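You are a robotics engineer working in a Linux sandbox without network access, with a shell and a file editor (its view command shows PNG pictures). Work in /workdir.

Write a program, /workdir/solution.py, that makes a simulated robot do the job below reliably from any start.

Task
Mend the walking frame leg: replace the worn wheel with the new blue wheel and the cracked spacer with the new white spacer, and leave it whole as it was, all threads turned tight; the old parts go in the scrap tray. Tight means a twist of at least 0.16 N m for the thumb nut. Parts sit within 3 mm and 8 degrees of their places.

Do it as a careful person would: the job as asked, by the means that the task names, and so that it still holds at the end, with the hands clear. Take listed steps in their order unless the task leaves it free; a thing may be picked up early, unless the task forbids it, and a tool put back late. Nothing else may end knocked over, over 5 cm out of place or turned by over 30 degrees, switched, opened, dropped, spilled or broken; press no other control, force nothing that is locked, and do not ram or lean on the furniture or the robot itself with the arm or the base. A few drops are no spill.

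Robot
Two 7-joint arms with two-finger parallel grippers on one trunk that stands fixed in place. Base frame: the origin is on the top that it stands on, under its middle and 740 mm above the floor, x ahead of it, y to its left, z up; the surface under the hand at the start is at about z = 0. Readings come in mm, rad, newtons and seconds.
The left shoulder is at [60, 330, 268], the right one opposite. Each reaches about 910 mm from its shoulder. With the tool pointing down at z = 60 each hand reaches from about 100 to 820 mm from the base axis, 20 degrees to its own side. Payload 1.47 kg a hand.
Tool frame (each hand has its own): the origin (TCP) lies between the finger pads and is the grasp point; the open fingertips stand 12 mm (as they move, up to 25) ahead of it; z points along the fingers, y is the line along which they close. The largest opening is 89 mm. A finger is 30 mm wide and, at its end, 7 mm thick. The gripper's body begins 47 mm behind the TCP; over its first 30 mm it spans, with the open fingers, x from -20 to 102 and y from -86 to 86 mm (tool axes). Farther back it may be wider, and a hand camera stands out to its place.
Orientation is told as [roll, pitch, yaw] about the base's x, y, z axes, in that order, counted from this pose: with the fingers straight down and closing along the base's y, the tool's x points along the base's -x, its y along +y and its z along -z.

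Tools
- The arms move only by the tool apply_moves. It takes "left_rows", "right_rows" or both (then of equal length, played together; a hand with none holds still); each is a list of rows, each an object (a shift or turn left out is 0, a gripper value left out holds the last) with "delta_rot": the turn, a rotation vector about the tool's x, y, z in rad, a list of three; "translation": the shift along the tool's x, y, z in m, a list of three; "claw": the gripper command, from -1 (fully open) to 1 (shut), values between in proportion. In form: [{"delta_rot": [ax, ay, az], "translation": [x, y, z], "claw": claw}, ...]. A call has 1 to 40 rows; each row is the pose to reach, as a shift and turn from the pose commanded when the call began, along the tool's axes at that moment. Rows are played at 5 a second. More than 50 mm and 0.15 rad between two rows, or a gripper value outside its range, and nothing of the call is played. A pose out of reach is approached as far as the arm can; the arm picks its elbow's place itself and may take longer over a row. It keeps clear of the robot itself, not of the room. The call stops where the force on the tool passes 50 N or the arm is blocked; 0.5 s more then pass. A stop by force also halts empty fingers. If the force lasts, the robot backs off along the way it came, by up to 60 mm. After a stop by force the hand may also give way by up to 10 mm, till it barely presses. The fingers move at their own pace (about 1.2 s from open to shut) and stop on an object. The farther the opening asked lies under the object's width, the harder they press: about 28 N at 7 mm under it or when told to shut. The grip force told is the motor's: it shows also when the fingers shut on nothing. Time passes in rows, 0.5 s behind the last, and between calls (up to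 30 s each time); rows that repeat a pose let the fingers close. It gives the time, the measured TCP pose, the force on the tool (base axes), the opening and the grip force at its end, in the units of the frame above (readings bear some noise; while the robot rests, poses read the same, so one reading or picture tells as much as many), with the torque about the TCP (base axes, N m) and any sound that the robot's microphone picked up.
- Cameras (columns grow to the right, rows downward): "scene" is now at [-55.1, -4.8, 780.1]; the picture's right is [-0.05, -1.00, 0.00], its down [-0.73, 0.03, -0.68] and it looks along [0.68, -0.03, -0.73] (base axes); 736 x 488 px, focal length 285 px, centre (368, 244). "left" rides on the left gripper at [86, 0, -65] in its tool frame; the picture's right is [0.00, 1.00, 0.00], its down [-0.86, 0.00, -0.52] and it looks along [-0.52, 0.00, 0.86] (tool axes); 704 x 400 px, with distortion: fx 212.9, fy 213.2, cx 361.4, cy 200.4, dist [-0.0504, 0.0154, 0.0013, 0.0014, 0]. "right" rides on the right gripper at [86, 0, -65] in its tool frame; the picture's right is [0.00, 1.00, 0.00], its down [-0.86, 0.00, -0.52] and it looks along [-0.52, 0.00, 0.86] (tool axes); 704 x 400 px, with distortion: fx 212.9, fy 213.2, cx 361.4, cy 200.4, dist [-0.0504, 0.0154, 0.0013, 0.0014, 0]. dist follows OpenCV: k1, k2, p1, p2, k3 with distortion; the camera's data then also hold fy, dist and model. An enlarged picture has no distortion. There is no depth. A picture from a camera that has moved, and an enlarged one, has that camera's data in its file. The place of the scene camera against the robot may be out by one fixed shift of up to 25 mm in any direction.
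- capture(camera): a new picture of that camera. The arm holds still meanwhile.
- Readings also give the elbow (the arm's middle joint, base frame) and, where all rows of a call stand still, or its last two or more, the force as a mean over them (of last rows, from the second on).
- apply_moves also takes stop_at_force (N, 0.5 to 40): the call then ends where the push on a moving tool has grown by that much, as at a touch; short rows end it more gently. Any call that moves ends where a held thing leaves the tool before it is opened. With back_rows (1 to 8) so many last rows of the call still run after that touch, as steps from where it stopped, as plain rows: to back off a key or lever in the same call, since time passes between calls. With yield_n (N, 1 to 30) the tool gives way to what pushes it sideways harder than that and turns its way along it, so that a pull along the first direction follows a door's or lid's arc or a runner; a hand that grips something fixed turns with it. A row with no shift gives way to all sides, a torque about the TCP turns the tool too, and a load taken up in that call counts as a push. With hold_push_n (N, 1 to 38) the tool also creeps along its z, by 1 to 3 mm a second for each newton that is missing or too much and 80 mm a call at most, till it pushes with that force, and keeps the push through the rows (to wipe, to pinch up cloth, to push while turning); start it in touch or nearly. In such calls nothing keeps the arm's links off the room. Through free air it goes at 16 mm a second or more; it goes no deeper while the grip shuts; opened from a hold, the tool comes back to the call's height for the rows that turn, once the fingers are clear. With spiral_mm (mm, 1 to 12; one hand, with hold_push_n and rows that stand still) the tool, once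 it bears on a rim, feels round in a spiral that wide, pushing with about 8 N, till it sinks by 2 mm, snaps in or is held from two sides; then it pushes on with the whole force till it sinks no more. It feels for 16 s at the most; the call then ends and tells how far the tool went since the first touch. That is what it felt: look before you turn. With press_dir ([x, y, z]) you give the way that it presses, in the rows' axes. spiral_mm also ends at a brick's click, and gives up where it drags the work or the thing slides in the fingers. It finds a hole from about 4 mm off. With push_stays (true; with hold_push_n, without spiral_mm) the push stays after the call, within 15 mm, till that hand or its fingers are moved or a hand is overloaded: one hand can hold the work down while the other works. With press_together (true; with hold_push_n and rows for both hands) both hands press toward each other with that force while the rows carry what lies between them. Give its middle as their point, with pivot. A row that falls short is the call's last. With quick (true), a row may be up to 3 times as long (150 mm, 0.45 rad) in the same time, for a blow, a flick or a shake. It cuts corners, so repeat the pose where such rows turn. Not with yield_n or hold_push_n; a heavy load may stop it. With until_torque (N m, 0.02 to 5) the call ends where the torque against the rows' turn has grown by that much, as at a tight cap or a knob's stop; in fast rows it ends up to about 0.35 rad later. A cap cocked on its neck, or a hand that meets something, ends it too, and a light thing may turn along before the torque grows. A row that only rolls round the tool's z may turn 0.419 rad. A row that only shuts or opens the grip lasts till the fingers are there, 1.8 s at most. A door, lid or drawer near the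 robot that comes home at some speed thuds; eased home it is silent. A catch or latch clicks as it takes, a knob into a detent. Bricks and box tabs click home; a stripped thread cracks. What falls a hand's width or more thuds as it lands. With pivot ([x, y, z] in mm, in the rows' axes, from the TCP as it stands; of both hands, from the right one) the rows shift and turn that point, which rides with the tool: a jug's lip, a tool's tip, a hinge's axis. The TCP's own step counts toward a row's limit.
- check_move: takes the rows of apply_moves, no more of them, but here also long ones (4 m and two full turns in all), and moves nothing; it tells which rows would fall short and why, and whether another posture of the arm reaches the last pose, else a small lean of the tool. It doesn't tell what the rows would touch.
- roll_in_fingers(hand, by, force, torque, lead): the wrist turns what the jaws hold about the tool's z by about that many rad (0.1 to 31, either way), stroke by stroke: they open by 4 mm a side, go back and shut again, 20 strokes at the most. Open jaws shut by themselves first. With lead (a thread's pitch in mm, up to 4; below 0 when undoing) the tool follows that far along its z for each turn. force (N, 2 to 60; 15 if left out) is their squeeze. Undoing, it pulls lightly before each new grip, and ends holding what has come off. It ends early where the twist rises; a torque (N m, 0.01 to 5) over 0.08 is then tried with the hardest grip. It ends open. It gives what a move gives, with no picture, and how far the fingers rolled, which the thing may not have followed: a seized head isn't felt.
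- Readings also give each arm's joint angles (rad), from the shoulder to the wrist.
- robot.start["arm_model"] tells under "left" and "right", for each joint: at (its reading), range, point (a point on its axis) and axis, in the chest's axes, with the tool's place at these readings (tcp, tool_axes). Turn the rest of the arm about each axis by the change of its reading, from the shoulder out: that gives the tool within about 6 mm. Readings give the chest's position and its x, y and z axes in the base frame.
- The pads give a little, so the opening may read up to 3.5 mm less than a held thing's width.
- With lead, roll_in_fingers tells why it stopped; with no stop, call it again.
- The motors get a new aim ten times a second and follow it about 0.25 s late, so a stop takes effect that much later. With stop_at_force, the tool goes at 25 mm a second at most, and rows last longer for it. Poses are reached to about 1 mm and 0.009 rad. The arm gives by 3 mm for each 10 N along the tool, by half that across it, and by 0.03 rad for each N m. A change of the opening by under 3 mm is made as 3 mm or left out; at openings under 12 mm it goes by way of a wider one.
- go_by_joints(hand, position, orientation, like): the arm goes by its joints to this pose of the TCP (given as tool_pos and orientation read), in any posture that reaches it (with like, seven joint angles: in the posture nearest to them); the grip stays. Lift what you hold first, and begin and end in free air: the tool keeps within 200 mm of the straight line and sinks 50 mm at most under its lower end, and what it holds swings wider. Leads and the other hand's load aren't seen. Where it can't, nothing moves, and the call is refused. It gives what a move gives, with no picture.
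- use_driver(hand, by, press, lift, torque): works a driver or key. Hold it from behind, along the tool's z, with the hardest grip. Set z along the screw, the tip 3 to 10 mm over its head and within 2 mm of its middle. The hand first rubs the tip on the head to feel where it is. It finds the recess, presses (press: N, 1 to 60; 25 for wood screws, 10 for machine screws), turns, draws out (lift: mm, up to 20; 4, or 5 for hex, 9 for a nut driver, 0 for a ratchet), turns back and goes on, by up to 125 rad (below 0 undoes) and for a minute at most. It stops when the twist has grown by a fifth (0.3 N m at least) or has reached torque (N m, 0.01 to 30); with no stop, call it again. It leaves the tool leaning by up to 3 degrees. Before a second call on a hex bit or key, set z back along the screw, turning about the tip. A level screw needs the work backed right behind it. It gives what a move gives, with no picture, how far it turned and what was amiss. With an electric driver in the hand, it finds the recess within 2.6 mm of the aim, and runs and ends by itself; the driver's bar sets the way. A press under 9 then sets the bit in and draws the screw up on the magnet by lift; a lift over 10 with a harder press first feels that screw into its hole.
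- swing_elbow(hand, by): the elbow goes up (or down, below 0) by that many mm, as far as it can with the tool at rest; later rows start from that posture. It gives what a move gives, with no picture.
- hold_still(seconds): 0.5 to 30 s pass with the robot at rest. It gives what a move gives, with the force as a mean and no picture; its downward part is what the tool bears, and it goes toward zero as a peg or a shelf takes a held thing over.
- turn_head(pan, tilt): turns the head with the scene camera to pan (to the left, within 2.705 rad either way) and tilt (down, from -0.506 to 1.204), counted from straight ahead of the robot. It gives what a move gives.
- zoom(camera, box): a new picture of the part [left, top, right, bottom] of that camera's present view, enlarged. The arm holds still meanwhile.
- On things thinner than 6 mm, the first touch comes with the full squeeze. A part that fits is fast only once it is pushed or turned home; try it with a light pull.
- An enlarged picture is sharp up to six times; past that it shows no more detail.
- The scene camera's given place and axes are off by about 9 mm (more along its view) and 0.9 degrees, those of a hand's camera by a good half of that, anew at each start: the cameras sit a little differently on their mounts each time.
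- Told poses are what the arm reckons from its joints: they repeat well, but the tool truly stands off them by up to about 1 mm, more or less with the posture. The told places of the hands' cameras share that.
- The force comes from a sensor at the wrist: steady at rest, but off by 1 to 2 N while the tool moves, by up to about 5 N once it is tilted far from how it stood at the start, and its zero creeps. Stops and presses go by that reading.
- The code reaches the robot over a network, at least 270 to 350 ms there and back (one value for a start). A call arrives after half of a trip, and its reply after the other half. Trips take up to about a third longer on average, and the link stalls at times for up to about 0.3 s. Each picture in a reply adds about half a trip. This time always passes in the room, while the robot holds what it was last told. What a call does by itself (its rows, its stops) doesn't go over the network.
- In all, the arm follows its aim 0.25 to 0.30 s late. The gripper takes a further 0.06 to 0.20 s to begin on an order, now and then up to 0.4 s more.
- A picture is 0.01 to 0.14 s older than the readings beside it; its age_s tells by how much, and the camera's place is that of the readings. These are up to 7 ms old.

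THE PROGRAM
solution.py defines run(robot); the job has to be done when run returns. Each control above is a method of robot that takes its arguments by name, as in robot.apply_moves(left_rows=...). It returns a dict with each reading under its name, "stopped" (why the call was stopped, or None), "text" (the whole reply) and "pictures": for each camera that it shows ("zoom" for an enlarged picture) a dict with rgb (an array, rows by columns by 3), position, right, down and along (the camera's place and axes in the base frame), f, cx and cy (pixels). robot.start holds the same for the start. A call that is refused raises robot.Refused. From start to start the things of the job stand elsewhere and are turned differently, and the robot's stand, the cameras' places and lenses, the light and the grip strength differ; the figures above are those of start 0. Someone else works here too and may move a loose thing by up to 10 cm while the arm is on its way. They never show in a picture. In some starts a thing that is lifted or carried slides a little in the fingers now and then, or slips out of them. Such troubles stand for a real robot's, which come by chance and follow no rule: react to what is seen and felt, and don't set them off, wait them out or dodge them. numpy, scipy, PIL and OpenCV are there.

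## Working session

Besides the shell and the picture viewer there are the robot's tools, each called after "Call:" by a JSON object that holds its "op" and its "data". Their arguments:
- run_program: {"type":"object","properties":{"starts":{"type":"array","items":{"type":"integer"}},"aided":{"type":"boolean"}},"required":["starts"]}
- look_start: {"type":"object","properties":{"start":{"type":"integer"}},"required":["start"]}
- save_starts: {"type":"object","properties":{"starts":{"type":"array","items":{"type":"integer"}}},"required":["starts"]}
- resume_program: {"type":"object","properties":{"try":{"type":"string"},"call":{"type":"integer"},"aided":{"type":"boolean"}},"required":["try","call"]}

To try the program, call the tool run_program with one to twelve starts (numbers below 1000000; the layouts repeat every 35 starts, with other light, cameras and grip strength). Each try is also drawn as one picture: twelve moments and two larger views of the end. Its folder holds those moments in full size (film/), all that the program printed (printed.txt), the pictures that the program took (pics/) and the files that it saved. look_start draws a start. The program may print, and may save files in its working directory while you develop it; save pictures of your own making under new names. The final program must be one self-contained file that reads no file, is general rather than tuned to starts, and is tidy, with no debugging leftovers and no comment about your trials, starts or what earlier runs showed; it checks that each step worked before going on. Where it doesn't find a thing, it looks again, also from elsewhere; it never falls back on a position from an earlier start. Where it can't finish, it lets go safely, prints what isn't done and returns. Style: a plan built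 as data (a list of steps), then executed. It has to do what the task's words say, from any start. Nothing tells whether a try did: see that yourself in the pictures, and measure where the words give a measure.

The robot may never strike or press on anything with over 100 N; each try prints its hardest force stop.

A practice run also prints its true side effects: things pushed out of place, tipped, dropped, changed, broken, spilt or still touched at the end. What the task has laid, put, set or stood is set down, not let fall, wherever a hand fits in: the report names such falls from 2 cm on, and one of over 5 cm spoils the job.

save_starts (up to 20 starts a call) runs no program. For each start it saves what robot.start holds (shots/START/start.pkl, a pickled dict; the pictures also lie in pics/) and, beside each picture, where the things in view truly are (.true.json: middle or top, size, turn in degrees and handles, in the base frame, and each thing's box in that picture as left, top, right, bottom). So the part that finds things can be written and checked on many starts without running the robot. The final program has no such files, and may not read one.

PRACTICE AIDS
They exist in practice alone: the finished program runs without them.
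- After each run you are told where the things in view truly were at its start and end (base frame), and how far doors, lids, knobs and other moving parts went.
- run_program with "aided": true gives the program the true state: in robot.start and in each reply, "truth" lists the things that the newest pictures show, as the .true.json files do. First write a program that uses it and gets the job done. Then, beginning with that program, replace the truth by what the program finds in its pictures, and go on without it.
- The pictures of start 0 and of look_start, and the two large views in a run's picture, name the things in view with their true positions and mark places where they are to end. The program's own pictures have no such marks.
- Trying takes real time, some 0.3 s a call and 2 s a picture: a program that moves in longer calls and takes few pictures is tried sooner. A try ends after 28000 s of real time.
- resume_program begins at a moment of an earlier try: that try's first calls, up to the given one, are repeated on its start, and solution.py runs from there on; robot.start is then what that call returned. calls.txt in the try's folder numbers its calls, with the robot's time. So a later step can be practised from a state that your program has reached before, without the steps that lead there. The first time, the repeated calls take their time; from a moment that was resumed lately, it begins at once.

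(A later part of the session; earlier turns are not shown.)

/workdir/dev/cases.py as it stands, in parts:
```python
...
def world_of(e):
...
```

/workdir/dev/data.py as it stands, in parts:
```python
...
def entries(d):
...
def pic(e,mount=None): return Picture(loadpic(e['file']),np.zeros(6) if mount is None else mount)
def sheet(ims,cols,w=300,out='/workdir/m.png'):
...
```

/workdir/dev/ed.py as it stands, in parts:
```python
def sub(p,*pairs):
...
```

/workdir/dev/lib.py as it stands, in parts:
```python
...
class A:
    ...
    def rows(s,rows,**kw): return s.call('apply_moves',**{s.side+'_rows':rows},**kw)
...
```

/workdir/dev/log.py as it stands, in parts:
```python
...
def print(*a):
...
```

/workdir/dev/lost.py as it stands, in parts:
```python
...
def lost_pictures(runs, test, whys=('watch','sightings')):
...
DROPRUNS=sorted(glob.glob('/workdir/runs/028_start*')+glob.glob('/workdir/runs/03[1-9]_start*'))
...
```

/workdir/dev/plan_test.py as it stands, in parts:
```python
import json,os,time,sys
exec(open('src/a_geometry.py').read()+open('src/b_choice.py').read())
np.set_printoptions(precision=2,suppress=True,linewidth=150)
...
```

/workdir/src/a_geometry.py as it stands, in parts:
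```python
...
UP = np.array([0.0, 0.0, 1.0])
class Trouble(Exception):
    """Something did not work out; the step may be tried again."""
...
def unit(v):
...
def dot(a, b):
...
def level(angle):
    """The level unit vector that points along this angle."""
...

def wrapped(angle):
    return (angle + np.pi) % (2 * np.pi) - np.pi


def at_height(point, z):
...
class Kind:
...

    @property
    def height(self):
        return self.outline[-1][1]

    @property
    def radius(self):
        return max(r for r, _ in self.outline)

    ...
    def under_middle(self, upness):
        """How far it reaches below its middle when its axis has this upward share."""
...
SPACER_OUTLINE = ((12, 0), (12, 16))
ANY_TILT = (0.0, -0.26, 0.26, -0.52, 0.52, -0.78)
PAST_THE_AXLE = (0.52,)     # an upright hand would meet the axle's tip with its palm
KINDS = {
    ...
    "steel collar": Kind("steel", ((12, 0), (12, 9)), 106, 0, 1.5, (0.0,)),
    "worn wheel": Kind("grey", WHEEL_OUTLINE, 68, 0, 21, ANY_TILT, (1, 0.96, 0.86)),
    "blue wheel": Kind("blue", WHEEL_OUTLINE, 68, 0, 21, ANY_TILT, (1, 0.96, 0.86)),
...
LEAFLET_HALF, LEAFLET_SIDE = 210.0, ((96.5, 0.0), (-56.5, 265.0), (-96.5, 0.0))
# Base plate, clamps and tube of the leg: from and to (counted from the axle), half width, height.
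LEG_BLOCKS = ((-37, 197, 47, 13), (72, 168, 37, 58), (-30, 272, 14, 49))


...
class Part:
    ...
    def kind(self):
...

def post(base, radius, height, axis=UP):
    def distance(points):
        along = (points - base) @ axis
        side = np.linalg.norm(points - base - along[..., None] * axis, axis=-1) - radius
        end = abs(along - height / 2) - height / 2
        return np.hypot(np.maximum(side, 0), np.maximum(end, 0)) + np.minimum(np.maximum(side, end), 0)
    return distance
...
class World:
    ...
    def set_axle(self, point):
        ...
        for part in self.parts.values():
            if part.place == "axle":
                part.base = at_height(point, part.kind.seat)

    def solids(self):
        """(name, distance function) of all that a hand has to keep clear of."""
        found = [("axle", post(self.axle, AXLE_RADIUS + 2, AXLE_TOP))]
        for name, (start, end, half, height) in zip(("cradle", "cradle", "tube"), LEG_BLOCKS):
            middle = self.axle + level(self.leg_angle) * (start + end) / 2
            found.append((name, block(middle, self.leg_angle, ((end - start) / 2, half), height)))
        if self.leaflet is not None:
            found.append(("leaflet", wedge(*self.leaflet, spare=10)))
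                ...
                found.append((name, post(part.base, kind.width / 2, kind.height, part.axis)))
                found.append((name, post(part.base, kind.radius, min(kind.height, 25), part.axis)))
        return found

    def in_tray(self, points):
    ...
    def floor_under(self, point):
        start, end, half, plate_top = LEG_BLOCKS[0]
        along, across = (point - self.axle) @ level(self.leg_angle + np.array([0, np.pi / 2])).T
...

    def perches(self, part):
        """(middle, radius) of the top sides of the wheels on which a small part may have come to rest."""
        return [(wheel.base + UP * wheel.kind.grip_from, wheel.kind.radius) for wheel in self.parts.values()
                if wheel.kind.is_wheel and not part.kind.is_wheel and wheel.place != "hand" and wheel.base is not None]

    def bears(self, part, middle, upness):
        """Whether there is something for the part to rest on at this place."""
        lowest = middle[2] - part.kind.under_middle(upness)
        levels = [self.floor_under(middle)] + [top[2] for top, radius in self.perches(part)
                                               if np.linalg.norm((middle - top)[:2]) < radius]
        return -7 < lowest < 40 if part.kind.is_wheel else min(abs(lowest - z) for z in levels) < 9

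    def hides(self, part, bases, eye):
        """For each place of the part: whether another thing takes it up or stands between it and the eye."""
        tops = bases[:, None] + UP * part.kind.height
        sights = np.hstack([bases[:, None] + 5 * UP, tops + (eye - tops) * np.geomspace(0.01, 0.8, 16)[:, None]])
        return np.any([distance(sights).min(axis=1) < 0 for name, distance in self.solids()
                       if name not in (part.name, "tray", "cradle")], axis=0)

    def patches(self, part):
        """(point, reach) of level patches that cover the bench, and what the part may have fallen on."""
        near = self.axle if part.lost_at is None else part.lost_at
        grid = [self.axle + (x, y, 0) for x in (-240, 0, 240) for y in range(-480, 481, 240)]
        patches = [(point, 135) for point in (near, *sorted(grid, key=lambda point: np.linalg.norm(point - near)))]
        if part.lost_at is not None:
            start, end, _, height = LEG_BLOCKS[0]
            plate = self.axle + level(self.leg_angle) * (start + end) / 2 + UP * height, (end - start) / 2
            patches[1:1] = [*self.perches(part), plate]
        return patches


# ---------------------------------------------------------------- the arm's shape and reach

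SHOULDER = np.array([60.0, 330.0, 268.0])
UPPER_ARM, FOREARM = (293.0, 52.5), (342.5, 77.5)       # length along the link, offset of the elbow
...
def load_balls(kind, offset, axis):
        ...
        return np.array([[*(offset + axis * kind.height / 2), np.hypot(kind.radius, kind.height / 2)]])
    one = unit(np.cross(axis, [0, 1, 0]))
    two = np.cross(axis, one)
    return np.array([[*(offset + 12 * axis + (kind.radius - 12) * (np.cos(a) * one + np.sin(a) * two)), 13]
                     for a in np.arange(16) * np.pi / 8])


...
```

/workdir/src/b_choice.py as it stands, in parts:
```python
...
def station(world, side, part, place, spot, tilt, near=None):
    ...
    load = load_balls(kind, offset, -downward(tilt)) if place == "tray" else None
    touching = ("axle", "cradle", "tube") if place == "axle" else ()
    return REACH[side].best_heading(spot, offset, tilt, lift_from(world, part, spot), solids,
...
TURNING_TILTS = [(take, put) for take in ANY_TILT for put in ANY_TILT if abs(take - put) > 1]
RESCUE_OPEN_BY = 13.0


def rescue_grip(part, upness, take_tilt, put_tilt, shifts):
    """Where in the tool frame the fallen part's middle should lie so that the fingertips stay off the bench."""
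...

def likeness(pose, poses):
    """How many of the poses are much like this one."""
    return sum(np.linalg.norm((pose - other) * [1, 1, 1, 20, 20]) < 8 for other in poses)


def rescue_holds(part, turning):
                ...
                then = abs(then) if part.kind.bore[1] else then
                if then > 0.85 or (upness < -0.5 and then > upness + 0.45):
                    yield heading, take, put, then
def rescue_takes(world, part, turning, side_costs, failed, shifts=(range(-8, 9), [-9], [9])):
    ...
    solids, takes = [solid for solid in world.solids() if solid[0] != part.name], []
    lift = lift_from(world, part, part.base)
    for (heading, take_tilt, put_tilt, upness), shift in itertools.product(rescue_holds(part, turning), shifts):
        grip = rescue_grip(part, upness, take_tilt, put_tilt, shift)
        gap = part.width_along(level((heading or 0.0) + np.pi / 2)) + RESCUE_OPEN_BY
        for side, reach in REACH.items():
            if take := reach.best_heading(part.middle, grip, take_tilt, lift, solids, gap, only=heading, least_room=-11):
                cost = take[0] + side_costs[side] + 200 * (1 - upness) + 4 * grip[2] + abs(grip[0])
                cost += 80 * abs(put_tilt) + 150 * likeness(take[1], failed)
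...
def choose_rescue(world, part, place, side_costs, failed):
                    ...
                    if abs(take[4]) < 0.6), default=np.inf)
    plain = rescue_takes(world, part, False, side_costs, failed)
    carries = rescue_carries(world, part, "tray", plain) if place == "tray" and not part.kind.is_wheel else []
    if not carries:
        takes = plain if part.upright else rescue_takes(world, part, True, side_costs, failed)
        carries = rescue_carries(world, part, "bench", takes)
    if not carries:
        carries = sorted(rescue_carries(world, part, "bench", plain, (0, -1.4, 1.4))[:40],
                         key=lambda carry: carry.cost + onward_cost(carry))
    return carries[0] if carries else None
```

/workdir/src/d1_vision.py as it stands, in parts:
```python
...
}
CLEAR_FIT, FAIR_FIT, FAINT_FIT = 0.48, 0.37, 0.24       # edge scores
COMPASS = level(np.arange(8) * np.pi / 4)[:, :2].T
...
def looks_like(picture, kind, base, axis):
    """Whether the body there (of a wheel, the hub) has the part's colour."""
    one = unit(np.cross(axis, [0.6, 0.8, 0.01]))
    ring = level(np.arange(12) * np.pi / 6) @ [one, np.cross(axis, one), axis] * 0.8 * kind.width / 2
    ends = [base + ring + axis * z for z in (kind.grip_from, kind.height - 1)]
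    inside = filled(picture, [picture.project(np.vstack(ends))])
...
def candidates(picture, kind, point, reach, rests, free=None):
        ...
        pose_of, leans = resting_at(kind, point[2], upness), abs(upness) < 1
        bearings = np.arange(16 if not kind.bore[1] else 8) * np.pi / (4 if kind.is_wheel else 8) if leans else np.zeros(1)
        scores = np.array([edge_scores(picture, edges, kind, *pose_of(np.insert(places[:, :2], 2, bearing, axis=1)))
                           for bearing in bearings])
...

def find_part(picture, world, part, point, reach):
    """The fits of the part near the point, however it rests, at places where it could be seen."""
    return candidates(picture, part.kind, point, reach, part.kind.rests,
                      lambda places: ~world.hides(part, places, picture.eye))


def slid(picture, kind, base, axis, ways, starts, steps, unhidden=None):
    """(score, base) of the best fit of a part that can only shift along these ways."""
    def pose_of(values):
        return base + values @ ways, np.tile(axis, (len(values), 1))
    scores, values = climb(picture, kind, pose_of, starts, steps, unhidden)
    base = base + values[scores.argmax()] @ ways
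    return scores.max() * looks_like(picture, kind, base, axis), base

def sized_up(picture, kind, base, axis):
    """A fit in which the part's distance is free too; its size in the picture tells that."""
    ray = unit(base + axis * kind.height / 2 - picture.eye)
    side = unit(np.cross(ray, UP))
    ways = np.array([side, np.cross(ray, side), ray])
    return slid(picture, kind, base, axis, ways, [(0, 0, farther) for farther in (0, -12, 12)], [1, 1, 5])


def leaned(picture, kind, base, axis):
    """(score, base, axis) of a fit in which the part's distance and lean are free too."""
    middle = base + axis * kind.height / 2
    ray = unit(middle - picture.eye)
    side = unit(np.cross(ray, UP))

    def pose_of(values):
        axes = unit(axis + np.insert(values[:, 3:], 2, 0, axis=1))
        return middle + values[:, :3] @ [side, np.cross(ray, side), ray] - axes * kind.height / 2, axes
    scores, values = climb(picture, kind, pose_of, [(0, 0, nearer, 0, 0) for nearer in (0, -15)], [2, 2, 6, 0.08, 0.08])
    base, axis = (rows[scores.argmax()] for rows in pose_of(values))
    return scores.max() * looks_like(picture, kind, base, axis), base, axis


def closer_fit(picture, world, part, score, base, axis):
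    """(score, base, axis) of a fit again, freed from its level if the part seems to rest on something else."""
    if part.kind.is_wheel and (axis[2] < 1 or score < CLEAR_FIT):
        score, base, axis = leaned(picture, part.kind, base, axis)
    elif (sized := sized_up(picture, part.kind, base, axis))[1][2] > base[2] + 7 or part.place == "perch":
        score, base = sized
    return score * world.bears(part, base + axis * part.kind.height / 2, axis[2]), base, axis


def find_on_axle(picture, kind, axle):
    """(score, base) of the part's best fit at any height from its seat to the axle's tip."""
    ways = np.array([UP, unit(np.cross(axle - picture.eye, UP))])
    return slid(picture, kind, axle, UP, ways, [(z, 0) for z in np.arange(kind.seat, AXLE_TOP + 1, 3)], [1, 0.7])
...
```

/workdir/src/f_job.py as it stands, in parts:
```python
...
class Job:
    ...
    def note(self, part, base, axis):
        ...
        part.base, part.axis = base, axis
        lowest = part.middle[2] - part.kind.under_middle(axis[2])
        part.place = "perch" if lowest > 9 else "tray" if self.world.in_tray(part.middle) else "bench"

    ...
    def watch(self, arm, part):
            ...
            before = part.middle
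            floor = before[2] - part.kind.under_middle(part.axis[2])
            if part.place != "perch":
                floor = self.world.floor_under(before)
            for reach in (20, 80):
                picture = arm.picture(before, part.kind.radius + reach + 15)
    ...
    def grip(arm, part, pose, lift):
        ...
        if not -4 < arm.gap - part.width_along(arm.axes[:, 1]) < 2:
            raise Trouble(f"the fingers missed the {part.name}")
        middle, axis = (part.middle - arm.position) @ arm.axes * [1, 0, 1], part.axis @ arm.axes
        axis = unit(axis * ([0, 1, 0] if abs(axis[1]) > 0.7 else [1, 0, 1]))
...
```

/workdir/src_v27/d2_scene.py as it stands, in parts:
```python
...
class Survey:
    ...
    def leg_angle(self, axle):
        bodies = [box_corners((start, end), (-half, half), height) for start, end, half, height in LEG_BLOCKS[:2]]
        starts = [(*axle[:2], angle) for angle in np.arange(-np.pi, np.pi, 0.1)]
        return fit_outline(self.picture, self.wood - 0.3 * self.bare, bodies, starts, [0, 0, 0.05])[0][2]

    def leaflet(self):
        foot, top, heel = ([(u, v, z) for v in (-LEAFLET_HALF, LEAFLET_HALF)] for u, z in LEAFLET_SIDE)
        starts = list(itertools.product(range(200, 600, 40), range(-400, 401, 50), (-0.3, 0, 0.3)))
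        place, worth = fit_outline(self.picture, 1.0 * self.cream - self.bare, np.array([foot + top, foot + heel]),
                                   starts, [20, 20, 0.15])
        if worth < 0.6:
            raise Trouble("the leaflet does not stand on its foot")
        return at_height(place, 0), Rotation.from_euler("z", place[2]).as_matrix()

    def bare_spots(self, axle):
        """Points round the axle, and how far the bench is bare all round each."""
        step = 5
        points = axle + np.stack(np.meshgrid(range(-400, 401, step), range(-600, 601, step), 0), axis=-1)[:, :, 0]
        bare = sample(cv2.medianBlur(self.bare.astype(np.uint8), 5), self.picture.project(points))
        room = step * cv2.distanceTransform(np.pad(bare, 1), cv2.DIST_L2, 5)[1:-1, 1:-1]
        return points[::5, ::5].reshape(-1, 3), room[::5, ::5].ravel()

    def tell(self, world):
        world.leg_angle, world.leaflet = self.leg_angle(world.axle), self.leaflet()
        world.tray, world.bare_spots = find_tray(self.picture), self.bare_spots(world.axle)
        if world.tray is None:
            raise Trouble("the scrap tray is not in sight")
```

```bash
cd /workdir && cp -r src src_v31 && python3 - <<'F'
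exec(open('/workdir/dev/ed.py').read())
sub('src/a_geometry.py',
("""ANY_TILT = (0.0,""","""WHEEL_RESTS = (1, 0.96, 0.86, -1)
SPOKES_TOP, RIM_TOP, RIM_INSIDE = 19.0, 24.5, 47.0
ANY_TILT = (0.0,"""),
("ANY_TILT, (1, 0.96, 0.86))","ANY_TILT, WHEEL_RESTS)"),
("""# Base plate, clamps and tube of the leg: from and to (counted from the axle), half width, height.
LEG_BLOCKS = ((-37, 197, 47, 13), (72, 168, 37, 58), (-30, 272, 14, 49))
""","""# The blocks of the leg: from and to (counted from the axle), half width, height.
LEG_BLOCKS = {"plate": (-37, 197, 47, 13), "clamps": (72, 168, 37, 57), "tube": (-30, 272, 14, 49)}
"""),
("""def post(base, radius, height, axis=UP):
    def distance(points):
        along = (points - base) @ axis
        side = np.linalg.norm(points - base - along[..., None] * axis, axis=-1) - radius
        end = abs(along - height / 2) - height / 2
""","""def post(base, radius, height, axis=UP, hollow=-np.inf):
    def distance(points):
        along = (points - base) @ axis
        out = np.linalg.norm(points - base - along[..., None] * axis, axis=-1)
        side, end = np.maximum(out - radius, hollow - out), abs(along - height / 2) - height / 2
"""),
("""        for name, (start, end, half, height) in zip(("cradle", "cradle", "tube"), LEG_BLOCKS):
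            middle = self.axle + level(self.leg_angle) * (start + end) / 2
            found.append((name, block(middle, self.leg_angle, ((end - start) / 2, half), height)))
""","""        for name, (start, end, half, height) in LEG_BLOCKS.items():
            found.append((name, block(self.top_of(name)[0], self.leg_angle, ((end - start) / 2, half), height)))
"""),
("""                found.append((name, post(part.base, kind.radius, min(kind.height, 25), part.axis)))
        return found
""","""                if kind.is_wheel:
                    found.append((name, post(part.base, kind.radius, SPOKES_TOP, part.axis)))
                    found.append((name, post(part.base, kind.radius, RIM_TOP, part.axis, RIM_INSIDE)))
        return found

    def top_of(self, name):
        \"\"\"(middle, half length) of the top of one of the leg's blocks.\"\"\"
        start, end, _, height = LEG_BLOCKS[name]
        return self.axle + level(self.leg_angle) * (start + end) / 2 + UP * height, (end - start) / 2
"""),
("start, end, half, plate_top = LEG_BLOCKS[0]",'start, end, half, plate_top = LEG_BLOCKS["plate"]'),
(("    def perches(self, part):","\n\n# ---------------------------------------------------------------- the arm's shape"),
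'''    def perches(self, part):
        """(middle, reach) of the raised tops on which the part may have come to rest."""
        if part.kind.is_wheel:
            return [(self.top_of("clamps")[0], 75)]
        return [(wheel.base + UP * SPOKES_TOP, wheel.kind.radius) for wheel in self.parts.values()
                if wheel.kind.is_wheel and wheel.place != "hand" and wheel.base is not None]

    def perch_under(self, part, point):
        """The height of the raised top that bears the part if its underside is at this point, or None."""
        return next((top[2] for top, reach in self.perches(part)
                     if np.linalg.norm((point - top)[:2]) < reach and -16 < point[2] - top[2] < 11), None)

    def bears(self, part, middle, upness):
        """Whether there is something for the part to rest on at this place."""
        lowest = at_height(middle, middle[2] - part.kind.under_middle(upness))
        on_floor = -9 < lowest[2] - self.floor_under(middle) < (40 if part.kind.is_wheel else 9)
        return on_floor or self.perch_under(part, lowest) is not None

    def hides(self, part, bases, eye):
        """For each place of the part: whether another thing takes it up or stands between it and the eye."""
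        middles = bases[:, None] + UP * part.kind.width / 2
        sights = middles + (eye - middles) * np.append(0, np.geomspace(0.04, 0.8, 14))[:, None]
        return np.any([distance(sights).min(axis=1) < 0 for name, distance in self.solids()
                       if name not in (part.name, "tray", "plate")], axis=0)

    def patches(self, part):
        """(point, reach) of level patches that cover the bench, and what the part may have fallen on."""
        near = self.axle if part.lost_at is None else part.lost_at
        grid = [self.axle + (x, y, 0) for x in (-240, 0, 240) for y in range(-480, 481, 240)]
        patches = [(point, 135) for point in (near, *sorted(grid, key=lambda point: np.linalg.norm(point - near)))]
        if part.lost_at is not None:
            patches[1:1] = [*self.perches(part), self.top_of("plate")]
        return patches
'''),
("""    @property
    def upright(self):""","""    @property
    def lowest(self):
        \"\"\"The point under its middle that is level with its lowest edge.\"\"\"
        return self.middle - UP * self.kind.under_middle(self.axis[2])

    @property
    def upright(self):"""))
sub('src/b_choice.py',('("axle", "cradle", "tube") if','("axle", *LEG_BLOCKS) if'))
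sub('src/d2_scene.py',
("""        bodies = [box_corners((start, end), (-half, half), height) for start, end, half, height in LEG_BLOCKS[:2]]
""","""        bodies = [box_corners((start, end), (-half, half), height)
                  for start, end, half, height in (LEG_BLOCKS["plate"], LEG_BLOCKS["clamps"])]
"""))
sub('src/d1_vision.py',
("0.48, 0.37, 0.24 ","0.48, 0.37, 0.27 "),
("""        bearings = np.arange(16 if not kind.bore[1] else 8) * np.pi / (4 if kind.is_wheel else 8) if leans else np.zeros(1)
""","""        either_way = upness == 0 and kind.bore[1]
        bearings = np.arange(0, np.pi if either_way else 2 * np.pi, np.pi / 6) if leans else np.zeros(1)
"""),
("""    return candidates(picture, part.kind, point, reach, part.kind.rests,
                      lambda places: ~world.hides(part, places, picture.eye))
""","""    among_spokes = not part.kind.is_wheel and world.perch_under(part, point) is not None
    return candidates(picture, part.kind, point, reach, part.kind.rests + (0.87, 0.55) * among_spokes,
                      lambda places: ~world.hides(part, places, picture.eye))
"""),
(("def leaned(picture","def find_on_axle"),'''def leaned(picture, kind, base, axis):
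    """(score, base, axis) of a fit in which the part's distance and lean are free too."""
    middle = base + axis * kind.height / 2
    ways, aside = square_to(middle - picture.eye), square_to(axis)[:2]

    def pose_of(values):
        axes = unit(axis + values[:, 3:] @ aside)
        return middle + values[:, :3] @ ways - axes * kind.height / 2, axes
    starts = [(0, 0, farther, 0, 0) for farther in (0, -14, 14)]
    scores, values = climb(picture, kind, pose_of, starts, np.array([1, 1, 5, 0.1, 0.1]) * [1 + kind.is_wheel, 1 + kind.is_wheel, 1, 1, 1])
    base, axis = (rows[scores.argmax()] for rows in pose_of(values))
    return scores.max() * looks_like(picture, kind, base, axis), base, axis


def closer_fit(picture, world, part, score, base, axis):
    """(score, base, axis) of a fit again, freed from its level if the part seems to rest on something else."""
    leaning = min(abs(axis[2] - upness) for upness in (1, 0, -0.7, -1)) > 0.01
    if (sized := sized_up(picture, part.kind, base, axis))[1][2] > base[2] + 7 or part.place == "perch":
        score, base = sized
    if leaning or score < CLEAR_FIT:
        if (fit := leaned(picture, part.kind, base, axis))[0] > score + 0.08 or leaning:
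            score, base, axis = fit
    return score * world.bears(part, base + axis * part.kind.height / 2, axis[2]), base, axis


'''),
("""    ray = unit(base + axis * kind.height / 2 - picture.eye)
    side = unit(np.cross(ray, UP))
    ways = np.array([side, np.cross(ray, side), ray])
""","""    ways = square_to(base + axis * kind.height / 2 - picture.eye)
"""),
("""    one = unit(np.cross(axis, [0.6, 0.8, 0.01]))
    ring = level(np.arange(12) * np.pi / 6) @ [one, np.cross(axis, one), axis] * 0.8 * kind.width / 2
""","""    ring = level(np.arange(12) * np.pi / 6) @ square_to(axis) * 0.8 * kind.width / 2
"""),
("""np.array([1, 1, 5, 0.1, 0.1]) * [1 + kind.is_wheel, 1 + kind.is_wheel, 1, 1, 1])""","[1.5, 1.5, 6, 0.1, 0.1])"))
sub('src/a_geometry.py',
("""def wrapped(angle):""",'''def square_to(direction):
    """Three unit vectors at right angles, as rows; the last one points in this direction."""
    one = unit(np.cross(direction, [0.006, 0.008, 1]))
    return np.array([one, np.cross(unit(direction), one), unit(direction)])


def wrapped(angle):'''),
("""    one = unit(np.cross(axis, [0, 1, 0]))
    two = np.cross(axis, one)
    return np.array([[*(offset + 12 * axis + (kind.radius - 12) * (np.cos(a) * one + np.sin(a) * two)), 13]
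                     for a in np.arange(16) * np.pi / 8])
""","""    ring = level(np.arange(16) * np.pi / 8) @ square_to(axis) * (kind.radius - 12)
    return np.insert(offset + 12 * axis + ring, 3, 13, axis=1)
"""))
sub('src/f_job.py',
("""        lowest = part.middle[2] - part.kind.under_middle(axis[2])
        part.place = "perch" if lowest > 9""","""        part.place = "perch" if part.lowest[2] > 9"""),
("""            floor = before[2] - part.kind.under_middle(part.axis[2])
            if part.place != "perch":
                floor = self.world.floor_under(before)
""","""            floor = part.lowest[2] if part.place == "perch" else self.world.floor_under(before)
"""),
("""            raise Trouble(f"the fingers missed the {part.name}")
""","""            if part.place == "axle":
                part.lose(part.base)
            raise Trouble(f"the fingers missed the {part.name}")
"""))
F
cat > dev/eval5.py <<'F'
exec(open('/workdir/dev/lost.py').read().split("if __name__")[0])
import time,collections
# odd poses: search from far pictures, then a closer fit from near ones
E=lost_pictures(DROPRUNS,lambda n,t: t['centre'][2]>0 and (8<t['tilt']<80 or ('wheel' in n and (t['tilt']>8 or t['centre'][2]>30)) or t['centre'][2]>26))
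G=collections.defaultdict(list)
for e in E:
    c=np.array(e['t']['centre']); p=pic(e,e.get('mount',e['head']))
    if p.shows(c,KINDS[e['part']].radius*p.scale_at(c)) and p.scale_at(c)>1.5: G[e['run'][-11:],e['part'],tuple((c/30).round())].append((np.linalg.norm(p.eye-c),e))
for k,es in G.items():
    es.sort(key=lambda x:x[0]); print(k[:2],es[0][1]['t']['centre'],es[0][1]['t']['tilt'],len(es))
    for d,e in [es[i] for i in sorted({0,len(es)//4,len(es)//2,len(es)*3//4})]:
        w=world_of(e); part=w.parts[e['part']]; c=np.array(e['t']['centre']); p=pic(e,e.get('mount',e['head'])); part.lose(c); t0=time.time()
        pts=[(pt,r) for pt,r in w.perches(part) if np.linalg.norm((pt-c)[:2])<r*1.2 and abs(pt[2]-c[2])<25] or [(at_height(c,0),60)]
        fits=find_part(p,w,part,*pts[0])
        if not fits: print('    d',round(d),'none'); continue
        s,b,a=fits[0]; part.base,part.axis=b,a; part.place='perch' if part.lowest[2]>9 else 'bench'; m0=part.middle-c
        s2,b2,a2=closer_fit(p,w,part,s,b,a); part.base,part.axis=b2,a2
        print('    d',round(d),round(s,2),m0.round(),round(np.degrees(np.arccos(a[2]))),'->',round(s2,2),(part.middle-c).round(),round(np.degrees(np.arccos(a2[2]))),'%.0fs'%(time.time()-t0))
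F
python3 dev/eval5.py
```

```text
('028_start17', 'worn wheel') [704.0, -179.0, 29.0] 10 9
    d 151 0.37 [ 2. -0.  0.] 16 -> 0.58 [ 1. -2.  1.] 9 3s
    d 152 0.3 [2. 2. 0.] 16 -> 0.51 [ 1. -1.  0.] 9 3s
    d 154 0.36 [ 2. -2.  0.] 16 -> 0.6 [ 1. -3.  0.] 10 3s
    d 158 0.36 [ 0. -1.  0.] 16 -> 0.55 [ 1. -3.  1.] 10 3s
('028_start21', 'worn wheel') [854.0, -128.0, 19.0] 180 4
    d 162 0.54 [ 0. -2.  0.] 180 -> 0.54 [ 0. -2.  0.] 180 2s
    d 169 0.64 [ 0. -2.  0.] 180 -> 0.64 [ 0. -2.  0.] 180 2s
    d 169 0.65 [ 0. -2.  0.] 180 -> 0.65 [ 0. -2.  0.] 180 3s
    d 183 0.44 [-0. -1.  0.] 180 -> 0.44 [-0. -1.  0.] 180 3s
('028_start21', 'worn wheel') [859.0, -128.0, 19.0] 180 6
    d 162 0.5 [-0. -2.  0.] 180 -> 0.5 [-0. -2.  0.] 180 3s
    d 164 0.43 [-0. -2.  0.] 180 -> 0.53 [-1. -2.  0.] 177 3s
    d 169 0.63 [-1. -2.  0.] 180 -> 0.63 [-1. -2.  0.] 180 2s
    d 170 0.68 [-1. -2.  0.] 180 -> 0.68 [-1. -2.  0.] 180 2s
('028_start25', 'blue wheel') [585.0, 112.0, 44.0] 28 43
    d 130 0.39 [ 1. -1. -2.] 31 -> 0.56 [ 2. -1.  0.] 28 2s
    d 131 0.38 [ 2. -2. -2.] 31 -> 0.56 [ 1. -1.  0.] 28 2s
    d 149 0.44 [ 2. -2. -2.] 31 -> 0.63 [ 1. -1.  0.] 27 2s
    d 154 0.42 [ 1. -1. -2.] 31 -> 0.59 [ 1. -1.  1.] 28 2s
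('031_start17', 'thumb nut') [558.0, -91.0, 93.0] 55 26
    d 161 0.24 [-22.   2.  12.] 57 -> 0.26 [-22.   2.  12.] 57 3s
    d 180 0.43 [ 8.  5. 12.] 57 -> 0.53 [-0.  1. -1.] 55 3s
    d 248 0.31 [ 4. -3. 12.] 57 -> 0.41 [-0. -1. -2.] 59 3s
    d 387 0.41 [-0. -7. 12.] 57 -> 0.48 [ -0. -12.  16.] 63 3s
('031_start18', 'worn wheel') [554.0, -155.0, 74.0] 0 14
    d 108 0.47 [-2. -2.  2.] 0 -> 0.54 [-2. -2.  3.] 0 3s
    d 119 0.53 [-2. -2.  2.] 0 -> 0.55 [-2. -2.  2.] 0 3s
    d 126 0.52 [ 1. -1.  2.] 0 -> 0.54 [ 1. -1.  3.] 0 3s
    d 136 0.4 [1. 1. 2.] 0 -> 0.47 [2. 2. 3.] 0 3s
('031_start19', 'end cap') [561.0, 31.0, 101.0] 0 4
    d 137 0.52 [-0.  1. -5.] 180 -> 0.52 [ 0.  1. -4.] 180 1s
    d 137 0.52 [-1.  1. -5.] 180 -> 0.52 [-0.  1. -5.] 180 1s
    d 160 0.61 [-2.  2. -5.] 0 -> 0.72 [-0.  1. -0.] 0 1s
    d 369 0.59 [ 4.  1. -5.] 0 -> 0.6 [ 2.  1. -2.] 0 1s
('031_start20', 'thumb nut') [606.0, 19.0, 97.0] 27 25
    d 159 0.38 [ 4. -2.  5.] 30 -> 0.43 [-1. -0. -6.] 25 4s
    d 251 0.41 [-3. -2.  5.] 30 -> 0.43 [-4. -4.  9.] 30 2s
    d 324 0.32 [4. 1. 5.] 30 -> 0.34 [ 3. -0.  4.] 17 2s
    d 406 0.4 [3. 3. 5.] 30 -> 0.47 [2. 3. 6.] 23 2s
('031_start20', 'thumb nut') [730.0, -351.0, 29.0] 55 72
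    d 156 0.35 [ 3.  6. 12.] 57 -> 0.47 [2. 2. 0.] 63 3s
    d 171 0.32 [11. -6. 12.] 57 -> 0.38 [13. -7. 19.] 54 3s
    d 180 0.41 [ 3. -8. 12.] 57 -> 0.48 [ 2. -0.  1.] 56 2s
    d 617 0.34 [-10.  13.  12.] 57 -> 0.45 [ 5. -5. -3.] 58 3s
('031_start21', 'worn wheel') [663.0, -198.0, 74.0] 0 8
    d 129 0.46 [-0. -1.  2.] 0 -> 0.46 [-0. -1.  2.] 0 3s
    d 148 0.46 [ 0. -1.  2.] 0 -> 0.46 [ 0. -2.  2.] 0 3s
    d 150 0.42 [1. 1. 2.] 0 -> 0.46 [1. 0. 1.] 0 3s
    d 157 0.45 [-2. -2.  2.] 0 -> 0.5 [-1. -3.  1.] 0 2s
```

```bash
cd /workdir && python3 - <<'F'
exec(open('/workdir/dev/ed.py').read())
sub('src/a_geometry.py',('(72, 168, 37, 57)','(72, 168, 37, 56)'),
("""    @property
    def upright(self):
        return self.axis[2] > 0.995
""","""    @property
    def upright(self):
        return self.axis[2] > 0.995

    @property
    def overturned(self):
        return self.axis[2] < -0.5
"""))
sub('src/d1_vision.py',
(("def find_part(picture","def slid"),'''def find_part(picture, world, part, point, reach):
    """The fits of the part near the point, however it rests, at places where it could be seen; best first."""
    def fits(z, rests):
        return candidates(picture, part.kind, at_height(point, z), reach, rests,
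                          lambda places: ~world.hides(part, places, picture.eye))
    spokes = world.perch_under(part, point)
    if spokes is None or part.kind.is_wheel:
        return fits(point[2], part.kind.rests)
    on_top, wedged = fits(spokes + 2, part.kind.rests), fits(spokes - 9, (0.87, 0.55))
    return sorted(on_top + wedged, key=lambda fit: -fit[0])


'''))
sub('src/b_choice.py',
(("def rescue_grip(","def likeness"),'''def rescue_grip(part, sunk, upness, take_tilt, put_tilt, shifts):
    """Where in the tool frame the fallen part's middle should lie so that the fingertips stay off the ground.

    sunk is how far the part reaches below what is round it; upness is that of its axis when it is left.
    """
    if part.kind.is_wheel and part.overturned:
        return downward(put_tilt) * (TIP_DEPTH - WHEEL_STUB + part.kind.height / 2)
    if part.kind.is_wheel:
        return grip_offset(part.kind, put_tilt) - downward(put_tilt) * part.kind.height / 2
    middles = np.array([(x, 0, z) for x in shifts for z in range(12, 24)], float)

    def fingers_below(tilt, part_upness):
        corner = PAD_HALF * abs(np.sin(tilt)) + TIP_DEPTH * np.cos(tilt)
        return corner - middles @ downward(tilt) - part.kind.under_middle(part_upness)
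    cost = np.maximum(fingers_below(put_tilt, upness), 0) + 0.6 * middles[:, 2] + 0.2 * abs(middles[:, 0])
    return middles[np.argmin(cost + 10 * np.maximum(fingers_below(take_tilt, part.axis[2]) + sunk + 1.2, 0))]


'''),
("RESCUE_OPEN_BY = 13.0\n","RESCUE_OPEN_BY = 13.0\nWHEEL_STUB = 6.0            # how much of the hub the fingers get on a wheel's flat side\n"),
("""        if part.kind.is_wheel:
            yield from ((heading, tilt + lean, tilt, 1.0) for tilt in ANY_TILT)
""","""        if part.kind.is_wheel and part.overturned:
            yield heading, wrapped(lean + np.pi), 0.0, -1.0
        elif part.kind.is_wheel:
            yield from ((heading, tilt + lean, tilt, 1.0) for tilt in ANY_TILT)
"""),
("if then > 0.85 or (upness < -0.5 and then > upness + 0.45):","if then > 0.85 or (part.overturned and then > upness + 0.45):"),
("""    lift = lift_from(world, part, part.base)
    for (heading""","""    lift = lift_from(world, part, part.base)
    sunk = max((world.perch_under(part, part.lowest) or 0) - part.lowest[2], 0)
    for (heading"""),
("rescue_grip(part, upness, take_tilt, put_tilt, shift)","rescue_grip(part, sunk, upness, take_tilt, put_tilt, shift)"),
("""            if take := reach.best_heading(part.middle, grip, take_tilt, lift, solids, gap, only=heading, least_room=-11):
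""","""            take = reach.best_heading(part.middle, grip, take_tilt, lift, solids, gap, only=heading, least_room=-11)
            if take:
"""),
(("    plain = rescue_takes(world","\0"[:0]),'''    plain = rescue_takes(world, part, False, side_costs, failed)
    if place == "tray" and (carries := rescue_carries(world, part, "tray", plain)):
        return carries[0]
    if part.kind.is_wheel or part.upright:
        return None if part.overturned else next(iter(rescue_carries(world, part, "bench", plain)), None)
    options = rescue_carries(world, part, "bench", rescue_takes(world, part, True, side_costs, failed))[:1]
    if plain and not (options and options[0].cost < plain[0][0] + 30):
        carries = rescue_carries(world, part, "bench", plain, (0, -1.4, 1.4))[:40]
        options += sorted(carries, key=lambda carry: carry.cost + onward_cost(carry))[:1]
    return min(options, key=lambda carry: carry.cost, default=None)
'''))
F
python3 dev/eval5.py | grep -A4 "nut\|cap"; cat > dev/resc2.py <<'F'
exec(open('/workdir/dev/lost.py').read().split("if __name__")[0])
import time
WS=pickle.load(open('/workdir/dev/worlds.pkl','rb'))
def case(run,s,name,c,axis,place,n=None):
    L=pickle.load(open(f'/workdir/runs/{run}_start{s}/log.pkl','rb')); e=[e for e in L if e.get('part')==name and e['why'][1] in('watch','sightings') and (n is None or e['n']>=n)]
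    e=e[0] if n else e[-1]
    w=world_of(e); w.bare_spots=WS[s][0]['bare_spots']; p=w.parts[name]; p.axis=unit(np.array(axis,float)); p.base=np.array(c,float)-p.axis*p.kind.height/2
    p.place='perch' if p.lowest[2]>9 else 'bench'; failed=[]
    for i in range(2):
        t0=time.time(); m=choose_transfer(w,p,place,{'left':0,'right':40}) if p.upright and not failed else None
        m=m or choose_rescue(w,p,place,{'left':0,'right':40},failed)
        print(s,name,p.place,m and (m.side,m.take,m.put,m.place,round(m.cost)),'%.0fs'%(time.time()-t0))
        if m is None: break
        failed.append(m.take)
ax=lambda t,d:[*(np.sin(np.radians(t))*unit(np.array(d,float))),np.cos(np.radians(t))]
case('031',17,'thumb nut',[558,-91,93],ax(55,[-18,31]),'bench',60)
case('031',20,'thumb nut',[606,19,97],ax(27,[-16,-29]),'bench',80)
case('031',20,'thumb nut',[730,-351,29],ax(55,[-26,-25]),'axle')
case('031',8,'white spacer',[655,2,12],[-.31,.95,0],'axle')
case('031',0,'worn wheel',[803,-132,19],[0,0,-1],'tray',150)
case('031',18,'worn wheel',[554,-155,74],[0,0,1],'tray')
case('031',21,'worn wheel',[663,-198,74],[0,0,1],'tray')
F
python3 dev/resc2.py 2>&1 | sed 's/array//g; s/  */ /g'
```

```text
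('031_start17', 'thumb nut') [558.0, -91.0, 93.0] 55 26
    d 161 0.38 [ 1. -2.  3.] 57 -> 0.0 [-1. -2. -5.] 51 3s
    d 180 0.5 [2. 2. 3.] 57 -> 0.53 [-0.  0. -1.] 55 3s
    d 248 0.33 [ 1. -2.  3.] 57 -> 0.0 [-2. -1. -7.] 57 3s
    d 387 0.45 [2. 0. 3.] 57 -> 0.46 [2. 1. 1.] 57 3s
--
('031_start19', 'end cap') [561.0, 31.0, 101.0] 0 4
    d 137 0.6 [-1.  0. -3.] 0 -> 0.66 [0. 1. 1.] 0 1s
    d 137 0.59 [-1.  1. -3.] 0 -> 0.64 [-0.  1.  0.] 0 1s
    d 160 0.68 [-2.  1. -3.] 0 -> 0.72 [-0.  1. -0.] 0 1s
    d 369 0.6 [ 3.  1. -3.] 0 -> 0.6 [ 2.  1. -2.] 0 1s
('031_start20', 'thumb nut') [606.0, 19.0, 97.0] 27 25
    d 159 0.39 [-0. -1. -4.] 30 -> 0.45 [ 1. -1. -2.] 24 4s
    d 251 0.46 [ 1.  1. -4.] 30 -> 0.46 [ 1.  1. -5.] 29 3s
    d 324 0.39 [ 1. -6. -4.] 30 -> 0.4 [ 1. -6. -5.] 31 3s
    d 406 0.42 [ 5. -5. -4.] 30 -> 0.47 [1. 5. 7.] 23 3s
('031_start20', 'thumb nut') [730.0, -351.0, 29.0] 55 72
    d 156 0.49 [2. 2. 3.] 57 -> 0.51 [2. 1. 1.] 56 3s
    d 171 0.33 [-13. -53.   3.] 57 -> 0.0 [-28. -56. -17.] 56 3s
    d 180 0.49 [ 2. -1.  3.] 57 -> 0.51 [1. 0. 1.] 56 3s
    d 617 0.34 [-13. -42.  -0.] 30 -> 0.4 [ -7. -47.  -8.] 41 4s
17 thumb nut perch ('right', ([555.75, -87.12, 116.93, 2.1 , 0.52]), ([726.71, -35.09, 25.22, 1.23, -0.52]), 'bench', 277) 0s
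17 thumb nut perch ('right', ([555.75, -87.12, 116.93, -1.04, -0.52]), ([ 415.97, -384.19, 25.22, -1.11, 0.52]), 'bench', 290) 1s
20 thumb nut perch ('left', ([598.94, 6.21, 116.91, -2.07, 0.26]), ([616.85, 280.93, 34.21, -1.46, 0.26]), 'bench', 204) 0s
20 thumb nut perch ('left', ([603.98, 15.34, 116.58, -2.07, 0.26]), ([615.72, 291.3 , 33.89, -1.46, 0.26]), 'bench', 206) 0s
20 thumb nut perch ('right', ([ 726.77, -354.11, 52.93, 0.77, -0.52]), ([ 430.42, -319.16, 25.22, 0.6 , 0.52]), 'bench', 282) 1s
20 thumb nut perch ('right', ([ 726.77, -354.11, 52.93, -2.38, 0.52]), ([ 521.35, -362.22, 25.22, -1.91, -0.52]), 'bench', 313) 1s
8 white spacer bench ('left', ([653.88, 5.44, 36.43, -1.26, -0.52]), ([466.28, 327.06, 28.46, -1.16, 0.52]), 'bench', 327) 0s
8 white spacer bench ('left', ([653.88, 5.44, 36.43, 1.89, 0.52]), ([741.55, 85.92, 28.46, 0.48, -0.52]), 'bench', 342) 1s
0 worn wheel bench None 0s
18 worn wheel perch ('right', ([ 554.6 , -154.79, 104.31, 0.34, 0.26]), ([ 585.16, -428.29, 53.31, 0.41, 0.26]), 'tray', 82) 0s
18 worn wheel perch ('right', ([ 553.69, -154.44, 104.31, -1.06, -0.26]), ([ 570.22, -365.61, 53.31, -1.87, -0.26]), 'tray', 223) 0s
21 worn wheel perch ('right', ([ 663. , -198. , 101.3 , -0.18, 0. ]), ([ 724.19, -440.65, 50.3 , -0.17, 0. ]), 'tray', 81) 0s
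21 worn wheel perch ('right', ([ 662.65, -197.47, 104.31, -0.98, -0.26]), ([ 754.33, -383.79, 53.31, -1.08, -0.26]), 'tray', 220) 0s
```

```bash
cd /workdir && python3 - <<'F'
exec(open('/workdir/dev/ed.py').read())
sub('src/d1_vision.py',
(("def closer_fit(picture","def find_on_axle"),'''def closer_fit(picture, world, part, score, base, axis):
    """(score, base, axis) of a fit again, freed from its level if the part seems to rest on something else."""
    kind, fits = part.kind, [(score, base, axis)]
    leaning = min(abs(axis[2] - upness) for upness in (1, 0, -0.7, -1)) > 0.01
    if (sized := sized_up(picture, kind, base, axis))[1][2] > base[2] + 7 or part.place == "perch":
        fits.append((*sized, axis))
    if leaning or fits[-1][0] < CLEAR_FIT:
        if (freed := leaned(picture, kind, *fits[-1][1:]))[0] > fits[-1][0] + 0.08 or leaning:
            fits.append(freed)
    return next((fit for fit in fits[::-1] if world.bears(replace(part, base=fit[1], axis=fit[2]))), (0, base, axis))


'''))
sub('src/a_geometry.py',
(("    def bears(self","    def hides"),'''    def bears(self, part):
        """Whether there is something for the part to rest on where it is."""
        on_floor = -9 < part.lowest[2] - self.floor_under(part.middle) < (40 if part.kind.is_wheel else 9)
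        return on_floor or self.perch_under(part, part.lowest) is not None

'''),("-16 < point[2] - top[2] < 11","-15 < point[2] - top[2] < 11"))
sub('src/b_choice.py',
("""    if part.kind.is_wheel and part.overturned:
        return downward(put_tilt) * (TIP_DEPTH - WHEEL_STUB + part.kind.height / 2)
    if part.kind.is_wheel:
        return grip_offset(part.kind, put_tilt) - downward(put_tilt) * part.kind.height / 2
""","""    if part.kind.is_wheel:
        kind = replace(part.kind, grip_from=part.kind.height - WHEEL_STUB) if part.overturned else part.kind
        return grip_offset(kind, put_tilt) - downward(put_tilt) * kind.height / 2
"""),
("WHEEL_STUB = 6.0 ","WHEEL_STUB = 6.5 "),
("""        if part.kind.is_wheel and part.overturned:
            yield heading, wrapped(lean + np.pi), 0.0, -1.0
        elif part.kind.is_wheel:
            yield from ((heading, tilt + lean, tilt, 1.0) for tilt in ANY_TILT)
""","""        if part.kind.is_wheel:
            yield from ((heading, tilt + wrapped(2 * lean) / 2, tilt, 1.0) for tilt in ANY_TILT)
"""),
('''    """How many of the poses are much like this one."""
    return sum(np.linalg.norm((pose - other) * [1, 1, 1, 20, 20]) < 8 for other in poses)
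''','''    """How many of the poses put the fingers much as this one does."""
    return sum(np.linalg.norm(pose[:3] - other[:3]) < 8 and abs(dot(tool_axes(pose).T, tool_axes(other).T)).min() > 0.97
               for other in poses)
'''),
("200 * (1 - upness)","160 * (1 - upness)"))
F
python3 dev/resc2.py 2>&1 | sed 's/array//g; s/  */ /g' | sed -n '1,2p;7,10p'; python3 dev/resc.py 3 28 | tail -29 | cut -c1-110
```

```text
17 thumb nut perch ('right', ([555.75, -87.12, 116.93, 2.1 , 0.52]), ([726.71, -35.09, 25.22, 1.23, -0.52]), 'bench', 277) 0s
17 thumb nut perch ('left', ([553.48, -83.22, 114. , -1.04, 0. ]), ([681.92, 291.21, 38.53, -1.48, 0. ]), 'bench', 278) 2s
8 white spacer bench ('left', ([663.56, 4.79, 27. , 0.32, 0. ]), ([642.55, 421.11, 27. , 0.16, 0. ]), 'bench', 308) 2s
8 white spacer bench ('left', ([653.88, 5.44, 36.43, -1.26, -0.52]), ([466.28, 327.06, 28.46, -1.16, 0.52]), 'bench', 321) 1s
0 worn wheel bench ('right', ([ 799.5 , -137.47, 60.91, -2.14, 0.52]), ([ 751.35, -425.59, 64.91, -2.13, 0.52]), 'tray', 300) 0s
0 worn wheel bench ('right', ([ 802.38, -132.17, 59.81, 0.26, -0.26]), ([ 754.29, -420.48, 63.81, 0.67, -0.26]), 'tray', 315) 0s
29 end cap 0.0 [478. 271.] l0.26>0.26/305 l0.52>-0.52/203 1s
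1 end cap 0.0 [549.  31.] l-0.52>0.52/249 1s
17 steel collar 0 [607.  83.] l0.00>0.00/276 l0.52>-0.52/194 2s
14 white spacer 0 [495.  29.] l-0.52>0.52/194 0s
31 thumb nut 0 [720. -59.] l-0.52>0.52/186 0s
11 blue wheel 0.9 [664. 123.] l-0.45>0.00/140 0s
14 cracked spacer 0 [633.  50.] r0.00>0.00/287 1s
30 end cap -1.0 [428. 300.] l0.52>-0.52/411 l-0.26>-0.26/401 l0.52>-0.52/253 r0.00>0.00/308 l-0.52>0.52/204 3s
16 end cap -1.0 [494.  59.] l0.52>-0.52/429 l-0.52>0.52/267 l-0.52>0.52/213 2s
18 steel collar 0 [ 712. -145.] r0.00>0.00/290 l-0.52>0.52/219 2s
14 white spacer 0 [ 617. -242.] r0.00>0.00/336 l0.52>-0.52/198 2s
14 thumb nut 0 [600. 193.] l0.52>-0.52/241 1s
10 blue wheel 0.9 [503. 269.] l-0.45>0.00/164 0s
31 cracked spacer 0 [681.  64.] r-0.26>-0.26/439 1s
20 end cap 0.0 [ 471. -194.] l-0.52>0.52/226 1s
23 end cap -1.0 [437. -32.] l0.52>-0.52/453 l-0.26>-0.26/376 l0.52>-0.52/248 l-0.26>-0.26/309 l0.52>-0.52/191 
11 steel collar 0 [747. 115.] l-0.26>-0.26/314 l0.52>-0.52/187 2s
31 white spacer 0 [592.  14.] l-0.52>0.52/187 1s
11 thumb nut 0 [638.  91.] r-0.52>0.52/238 1s
24 blue wheel 0.9 [642. 293.] l-0.19>0.26/194 0s
26 cracked spacer 0 [790. 145.] l-0.26>-0.26/354 r0.00>0.00/282 2s
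26 end cap 0.0 [ 743. -208.] r0.00>0.00/308 l-0.52>0.52/196 1s
30 end cap -1.0 [508. 161.] l0.52>-0.52/433 l-0.26>-0.26/373 l0.52>-0.52/253 r0.00>0.00/308 l-0.52>0.52/204 4s
12 steel collar 0 [429.  55.] r-0.52>0.52/272 1s
12 white spacer 0 [636. -10.] l0.52>-0.52/216 0s
25 thumb nut 0 [ 785. -114.] r-0.52>0.52/234 1s
4 blue wheel 0.9 [588. 252.] l0.45>0.00/124 1s
10 cracked spacer 0 [767. 290.] l-0.52>0.52/183 1s
Counter({True: 28})
```

```bash
cd /workdir && cat dev/surv.py | head -30; python3 - <<'F'
exec(open('/workdir/dev/ed.py').read())
sub('src/d2_scene.py',
(("    def leaflet(self):","    def bare_spots"),'''    def leaflet(self):
        """(middle of its foot, axes) of the leaflet, standing or toppled; None if it is not on the bench."""
        foot, top, heel = ([(u, v, z) for v in (-LEAFLET_HALF, LEAFLET_HALF)] for u, z in LEAFLET_SIDE)
        sheets, worth = np.array([foot + top, foot + heel]), 1.0 * self.cream - self.bare
        starts = list(itertools.product(range(200, 600, 40), range(-400, 401, 50), (-0.3, 0, 0.3)))
        place, mean = fit_outline(self.picture, worth, sheets, starts, [20, 20, 0.15])
        if mean > 0.6:
            return at_height(place, 0), Rotation.from_euler("z", place[2]).as_matrix()
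        fits = []
        for patch, pitch in itertools.product(blobs(self.cream, 3000)[:1], LEAFLET_PITCHES):
            rest = Rotation.from_euler("y", pitch).as_matrix()
            bodies, middle = sheets @ rest.T, self.picture.on_level(patch.mean(axis=0), 90)
            shift = -at_height(bodies.mean(axis=(0, 1)), bodies[..., 2].min())
            starts = [(middle[0] + x, middle[1] + y, angle) for x in (-50, 0, 50) for y in (-50, 0, 50)
                      for angle in np.arange(0, 2 * np.pi, 0.2)]
            place, mean = fit_outline(self.picture, worth, bodies + shift, starts, [20, 20, 0.15])
            turn = Rotation.from_euler("z", place[2]).as_matrix()
            fits.append((mean, at_height(place, 0) + turn @ shift, turn @ rest))
        return max(fits, key=lambda fit: fit[0])[1:] if fits else None

'''))
sub('src/a_geometry.py',("# The blocks of the leg","LEAFLET_PITCHES = (0.0, -1.62, 2.09)      # its turn about its width on each side that it can rest on\n# The blocks of the leg"))
F
cat > /tmp/lf.py <<'F'
exec(open('/workdir/dev/data.py').read())
ims=[]
_fo=fit_outline
def fit_outline(*a):
    r=_fo(*a); print('   fit',r); return r
for d in ('022_start9','022_start6','029_start15'):
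    L=entries('runs/'+d); e=next(e for e in L if e['cam']=='scene' and 'zoom' in e['file']); p=pic(e); S=Survey(p); r=S.leaflet(); print(d,e['file'][-20:],r[0],e['truth'].get('leaflet'),find_tray(p),e['truth'].get('scrap tray'))
    im=Image.fromarray(p.rgb); D=ImageDraw.Draw(im); C=p.project(np.array([(u,v,z) for u,z in LEAFLET_SIDE for v in (-210,210)])@r[1].T+r[0])
    for a,b in ((0,1),(2,3),(4,5),(0,2),(1,3),(0,4),(1,5)): D.line([*C[a],*C[b]],fill=(255,0,0))
    ims.append((np.array(im),d))
sheet(ims,3,w=520)
F
python3 /tmp/lf.py | cut -c1-330
```

```text
exec(open('/workdir/dev/data.py').read())
import time
LEAF=json.load(open('/workdir/dev/leaf.json'))
W={}
for d in SURVEY+['/workdir/runs/026_start13']:
    L=entries(d); T=alltruth(L)
    sc=[e for e in L if e['cam']=='scene']
    e=sc[0] if 'zoom' in sc[0]['file'] else sc[1]
    p=pic(e); s=Survey(p); w=World()
    try:
        w.set_axle(s.axle()); s.tell(w)
        cap=T.get('end cap',{}).get('centre'); tr=T.get('scrap tray',{}); tr=tr.get('top',tr.get('centre'))
        lf=[l for l in LEAF if cap and tr and abs(l[0][0]-cap[0])<6 and abs(l[0][1]-cap[1])<6 and abs(l[0][2]-tr[0])<8 and abs(l[0][3]-tr[1])<8]
        print(d[-7:],w.axle[:2].round(),cap and cap[:2],'leaf',w.leaflet[0][:2].round(),round(np.degrees(np.arctan2(w.leaflet[1][1,0],w.leaflet[1][0,0]))),lf and lf[0][1][:2])
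        W[int(d.split('start')[1])]=(vars(w),T)
    except Trouble as t: print(d[-11:],t)
pickle.dump({k:({a:b for a,b in v.items() if a!='parts'},T) for k,(v,T) in W.items()},open('/workdir/dev/worlds.pkl','wb'))
   fit (array([ 650.  , -251.88,   -0.69]), np.float64(0.3817161716171617))
   fit (array([ 695.9 , -266.01,    5.29]), np.float64(0.5005896226415094))
   fit (array([ 613.4 , -292.89,    2.85]), np.float64(0.45374449339207046))
   fit (array([ 640.27, -317.26,    5.85]), np.float64(0.4381542801989754))
   fit (array([ 797.61, -104.6 ,    0.04]), np.float64(0.4223935610049647))
022_start9 t9/pics/009_zoom.png [ 690.45 -257.63    0.  ] None (array([ 797.61, -104.6 ,    0.  ]), np.float64(0.04375000000000001)) {'name': 'scrap tray', 'top': [759.0, -141.0, 4.0], 'size': [224.0, 154.0], 'yaw': 94.0}
   fit (array([500.  , 575.62,  -0.31]), np.float64(-0.15276066058664037))Traceback (most recent call last):
  File "/tmp/lf.py", line 7, in <module>
    L=entries('runs/'+d); e=next(e for e in L if e['cam']=='scene' and 'zoom' in e['file']); p=pic(e); S=Survey(p); r=S.leaflet(); print(d,e['file'][-20:],r[0],e['truth'].get('leaflet'),find_tray(p),e['truth'].get('scrap tray'))
                                                                                                                                                           ~^^^
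TypeError: 'NoneType' object is not subscriptable
```

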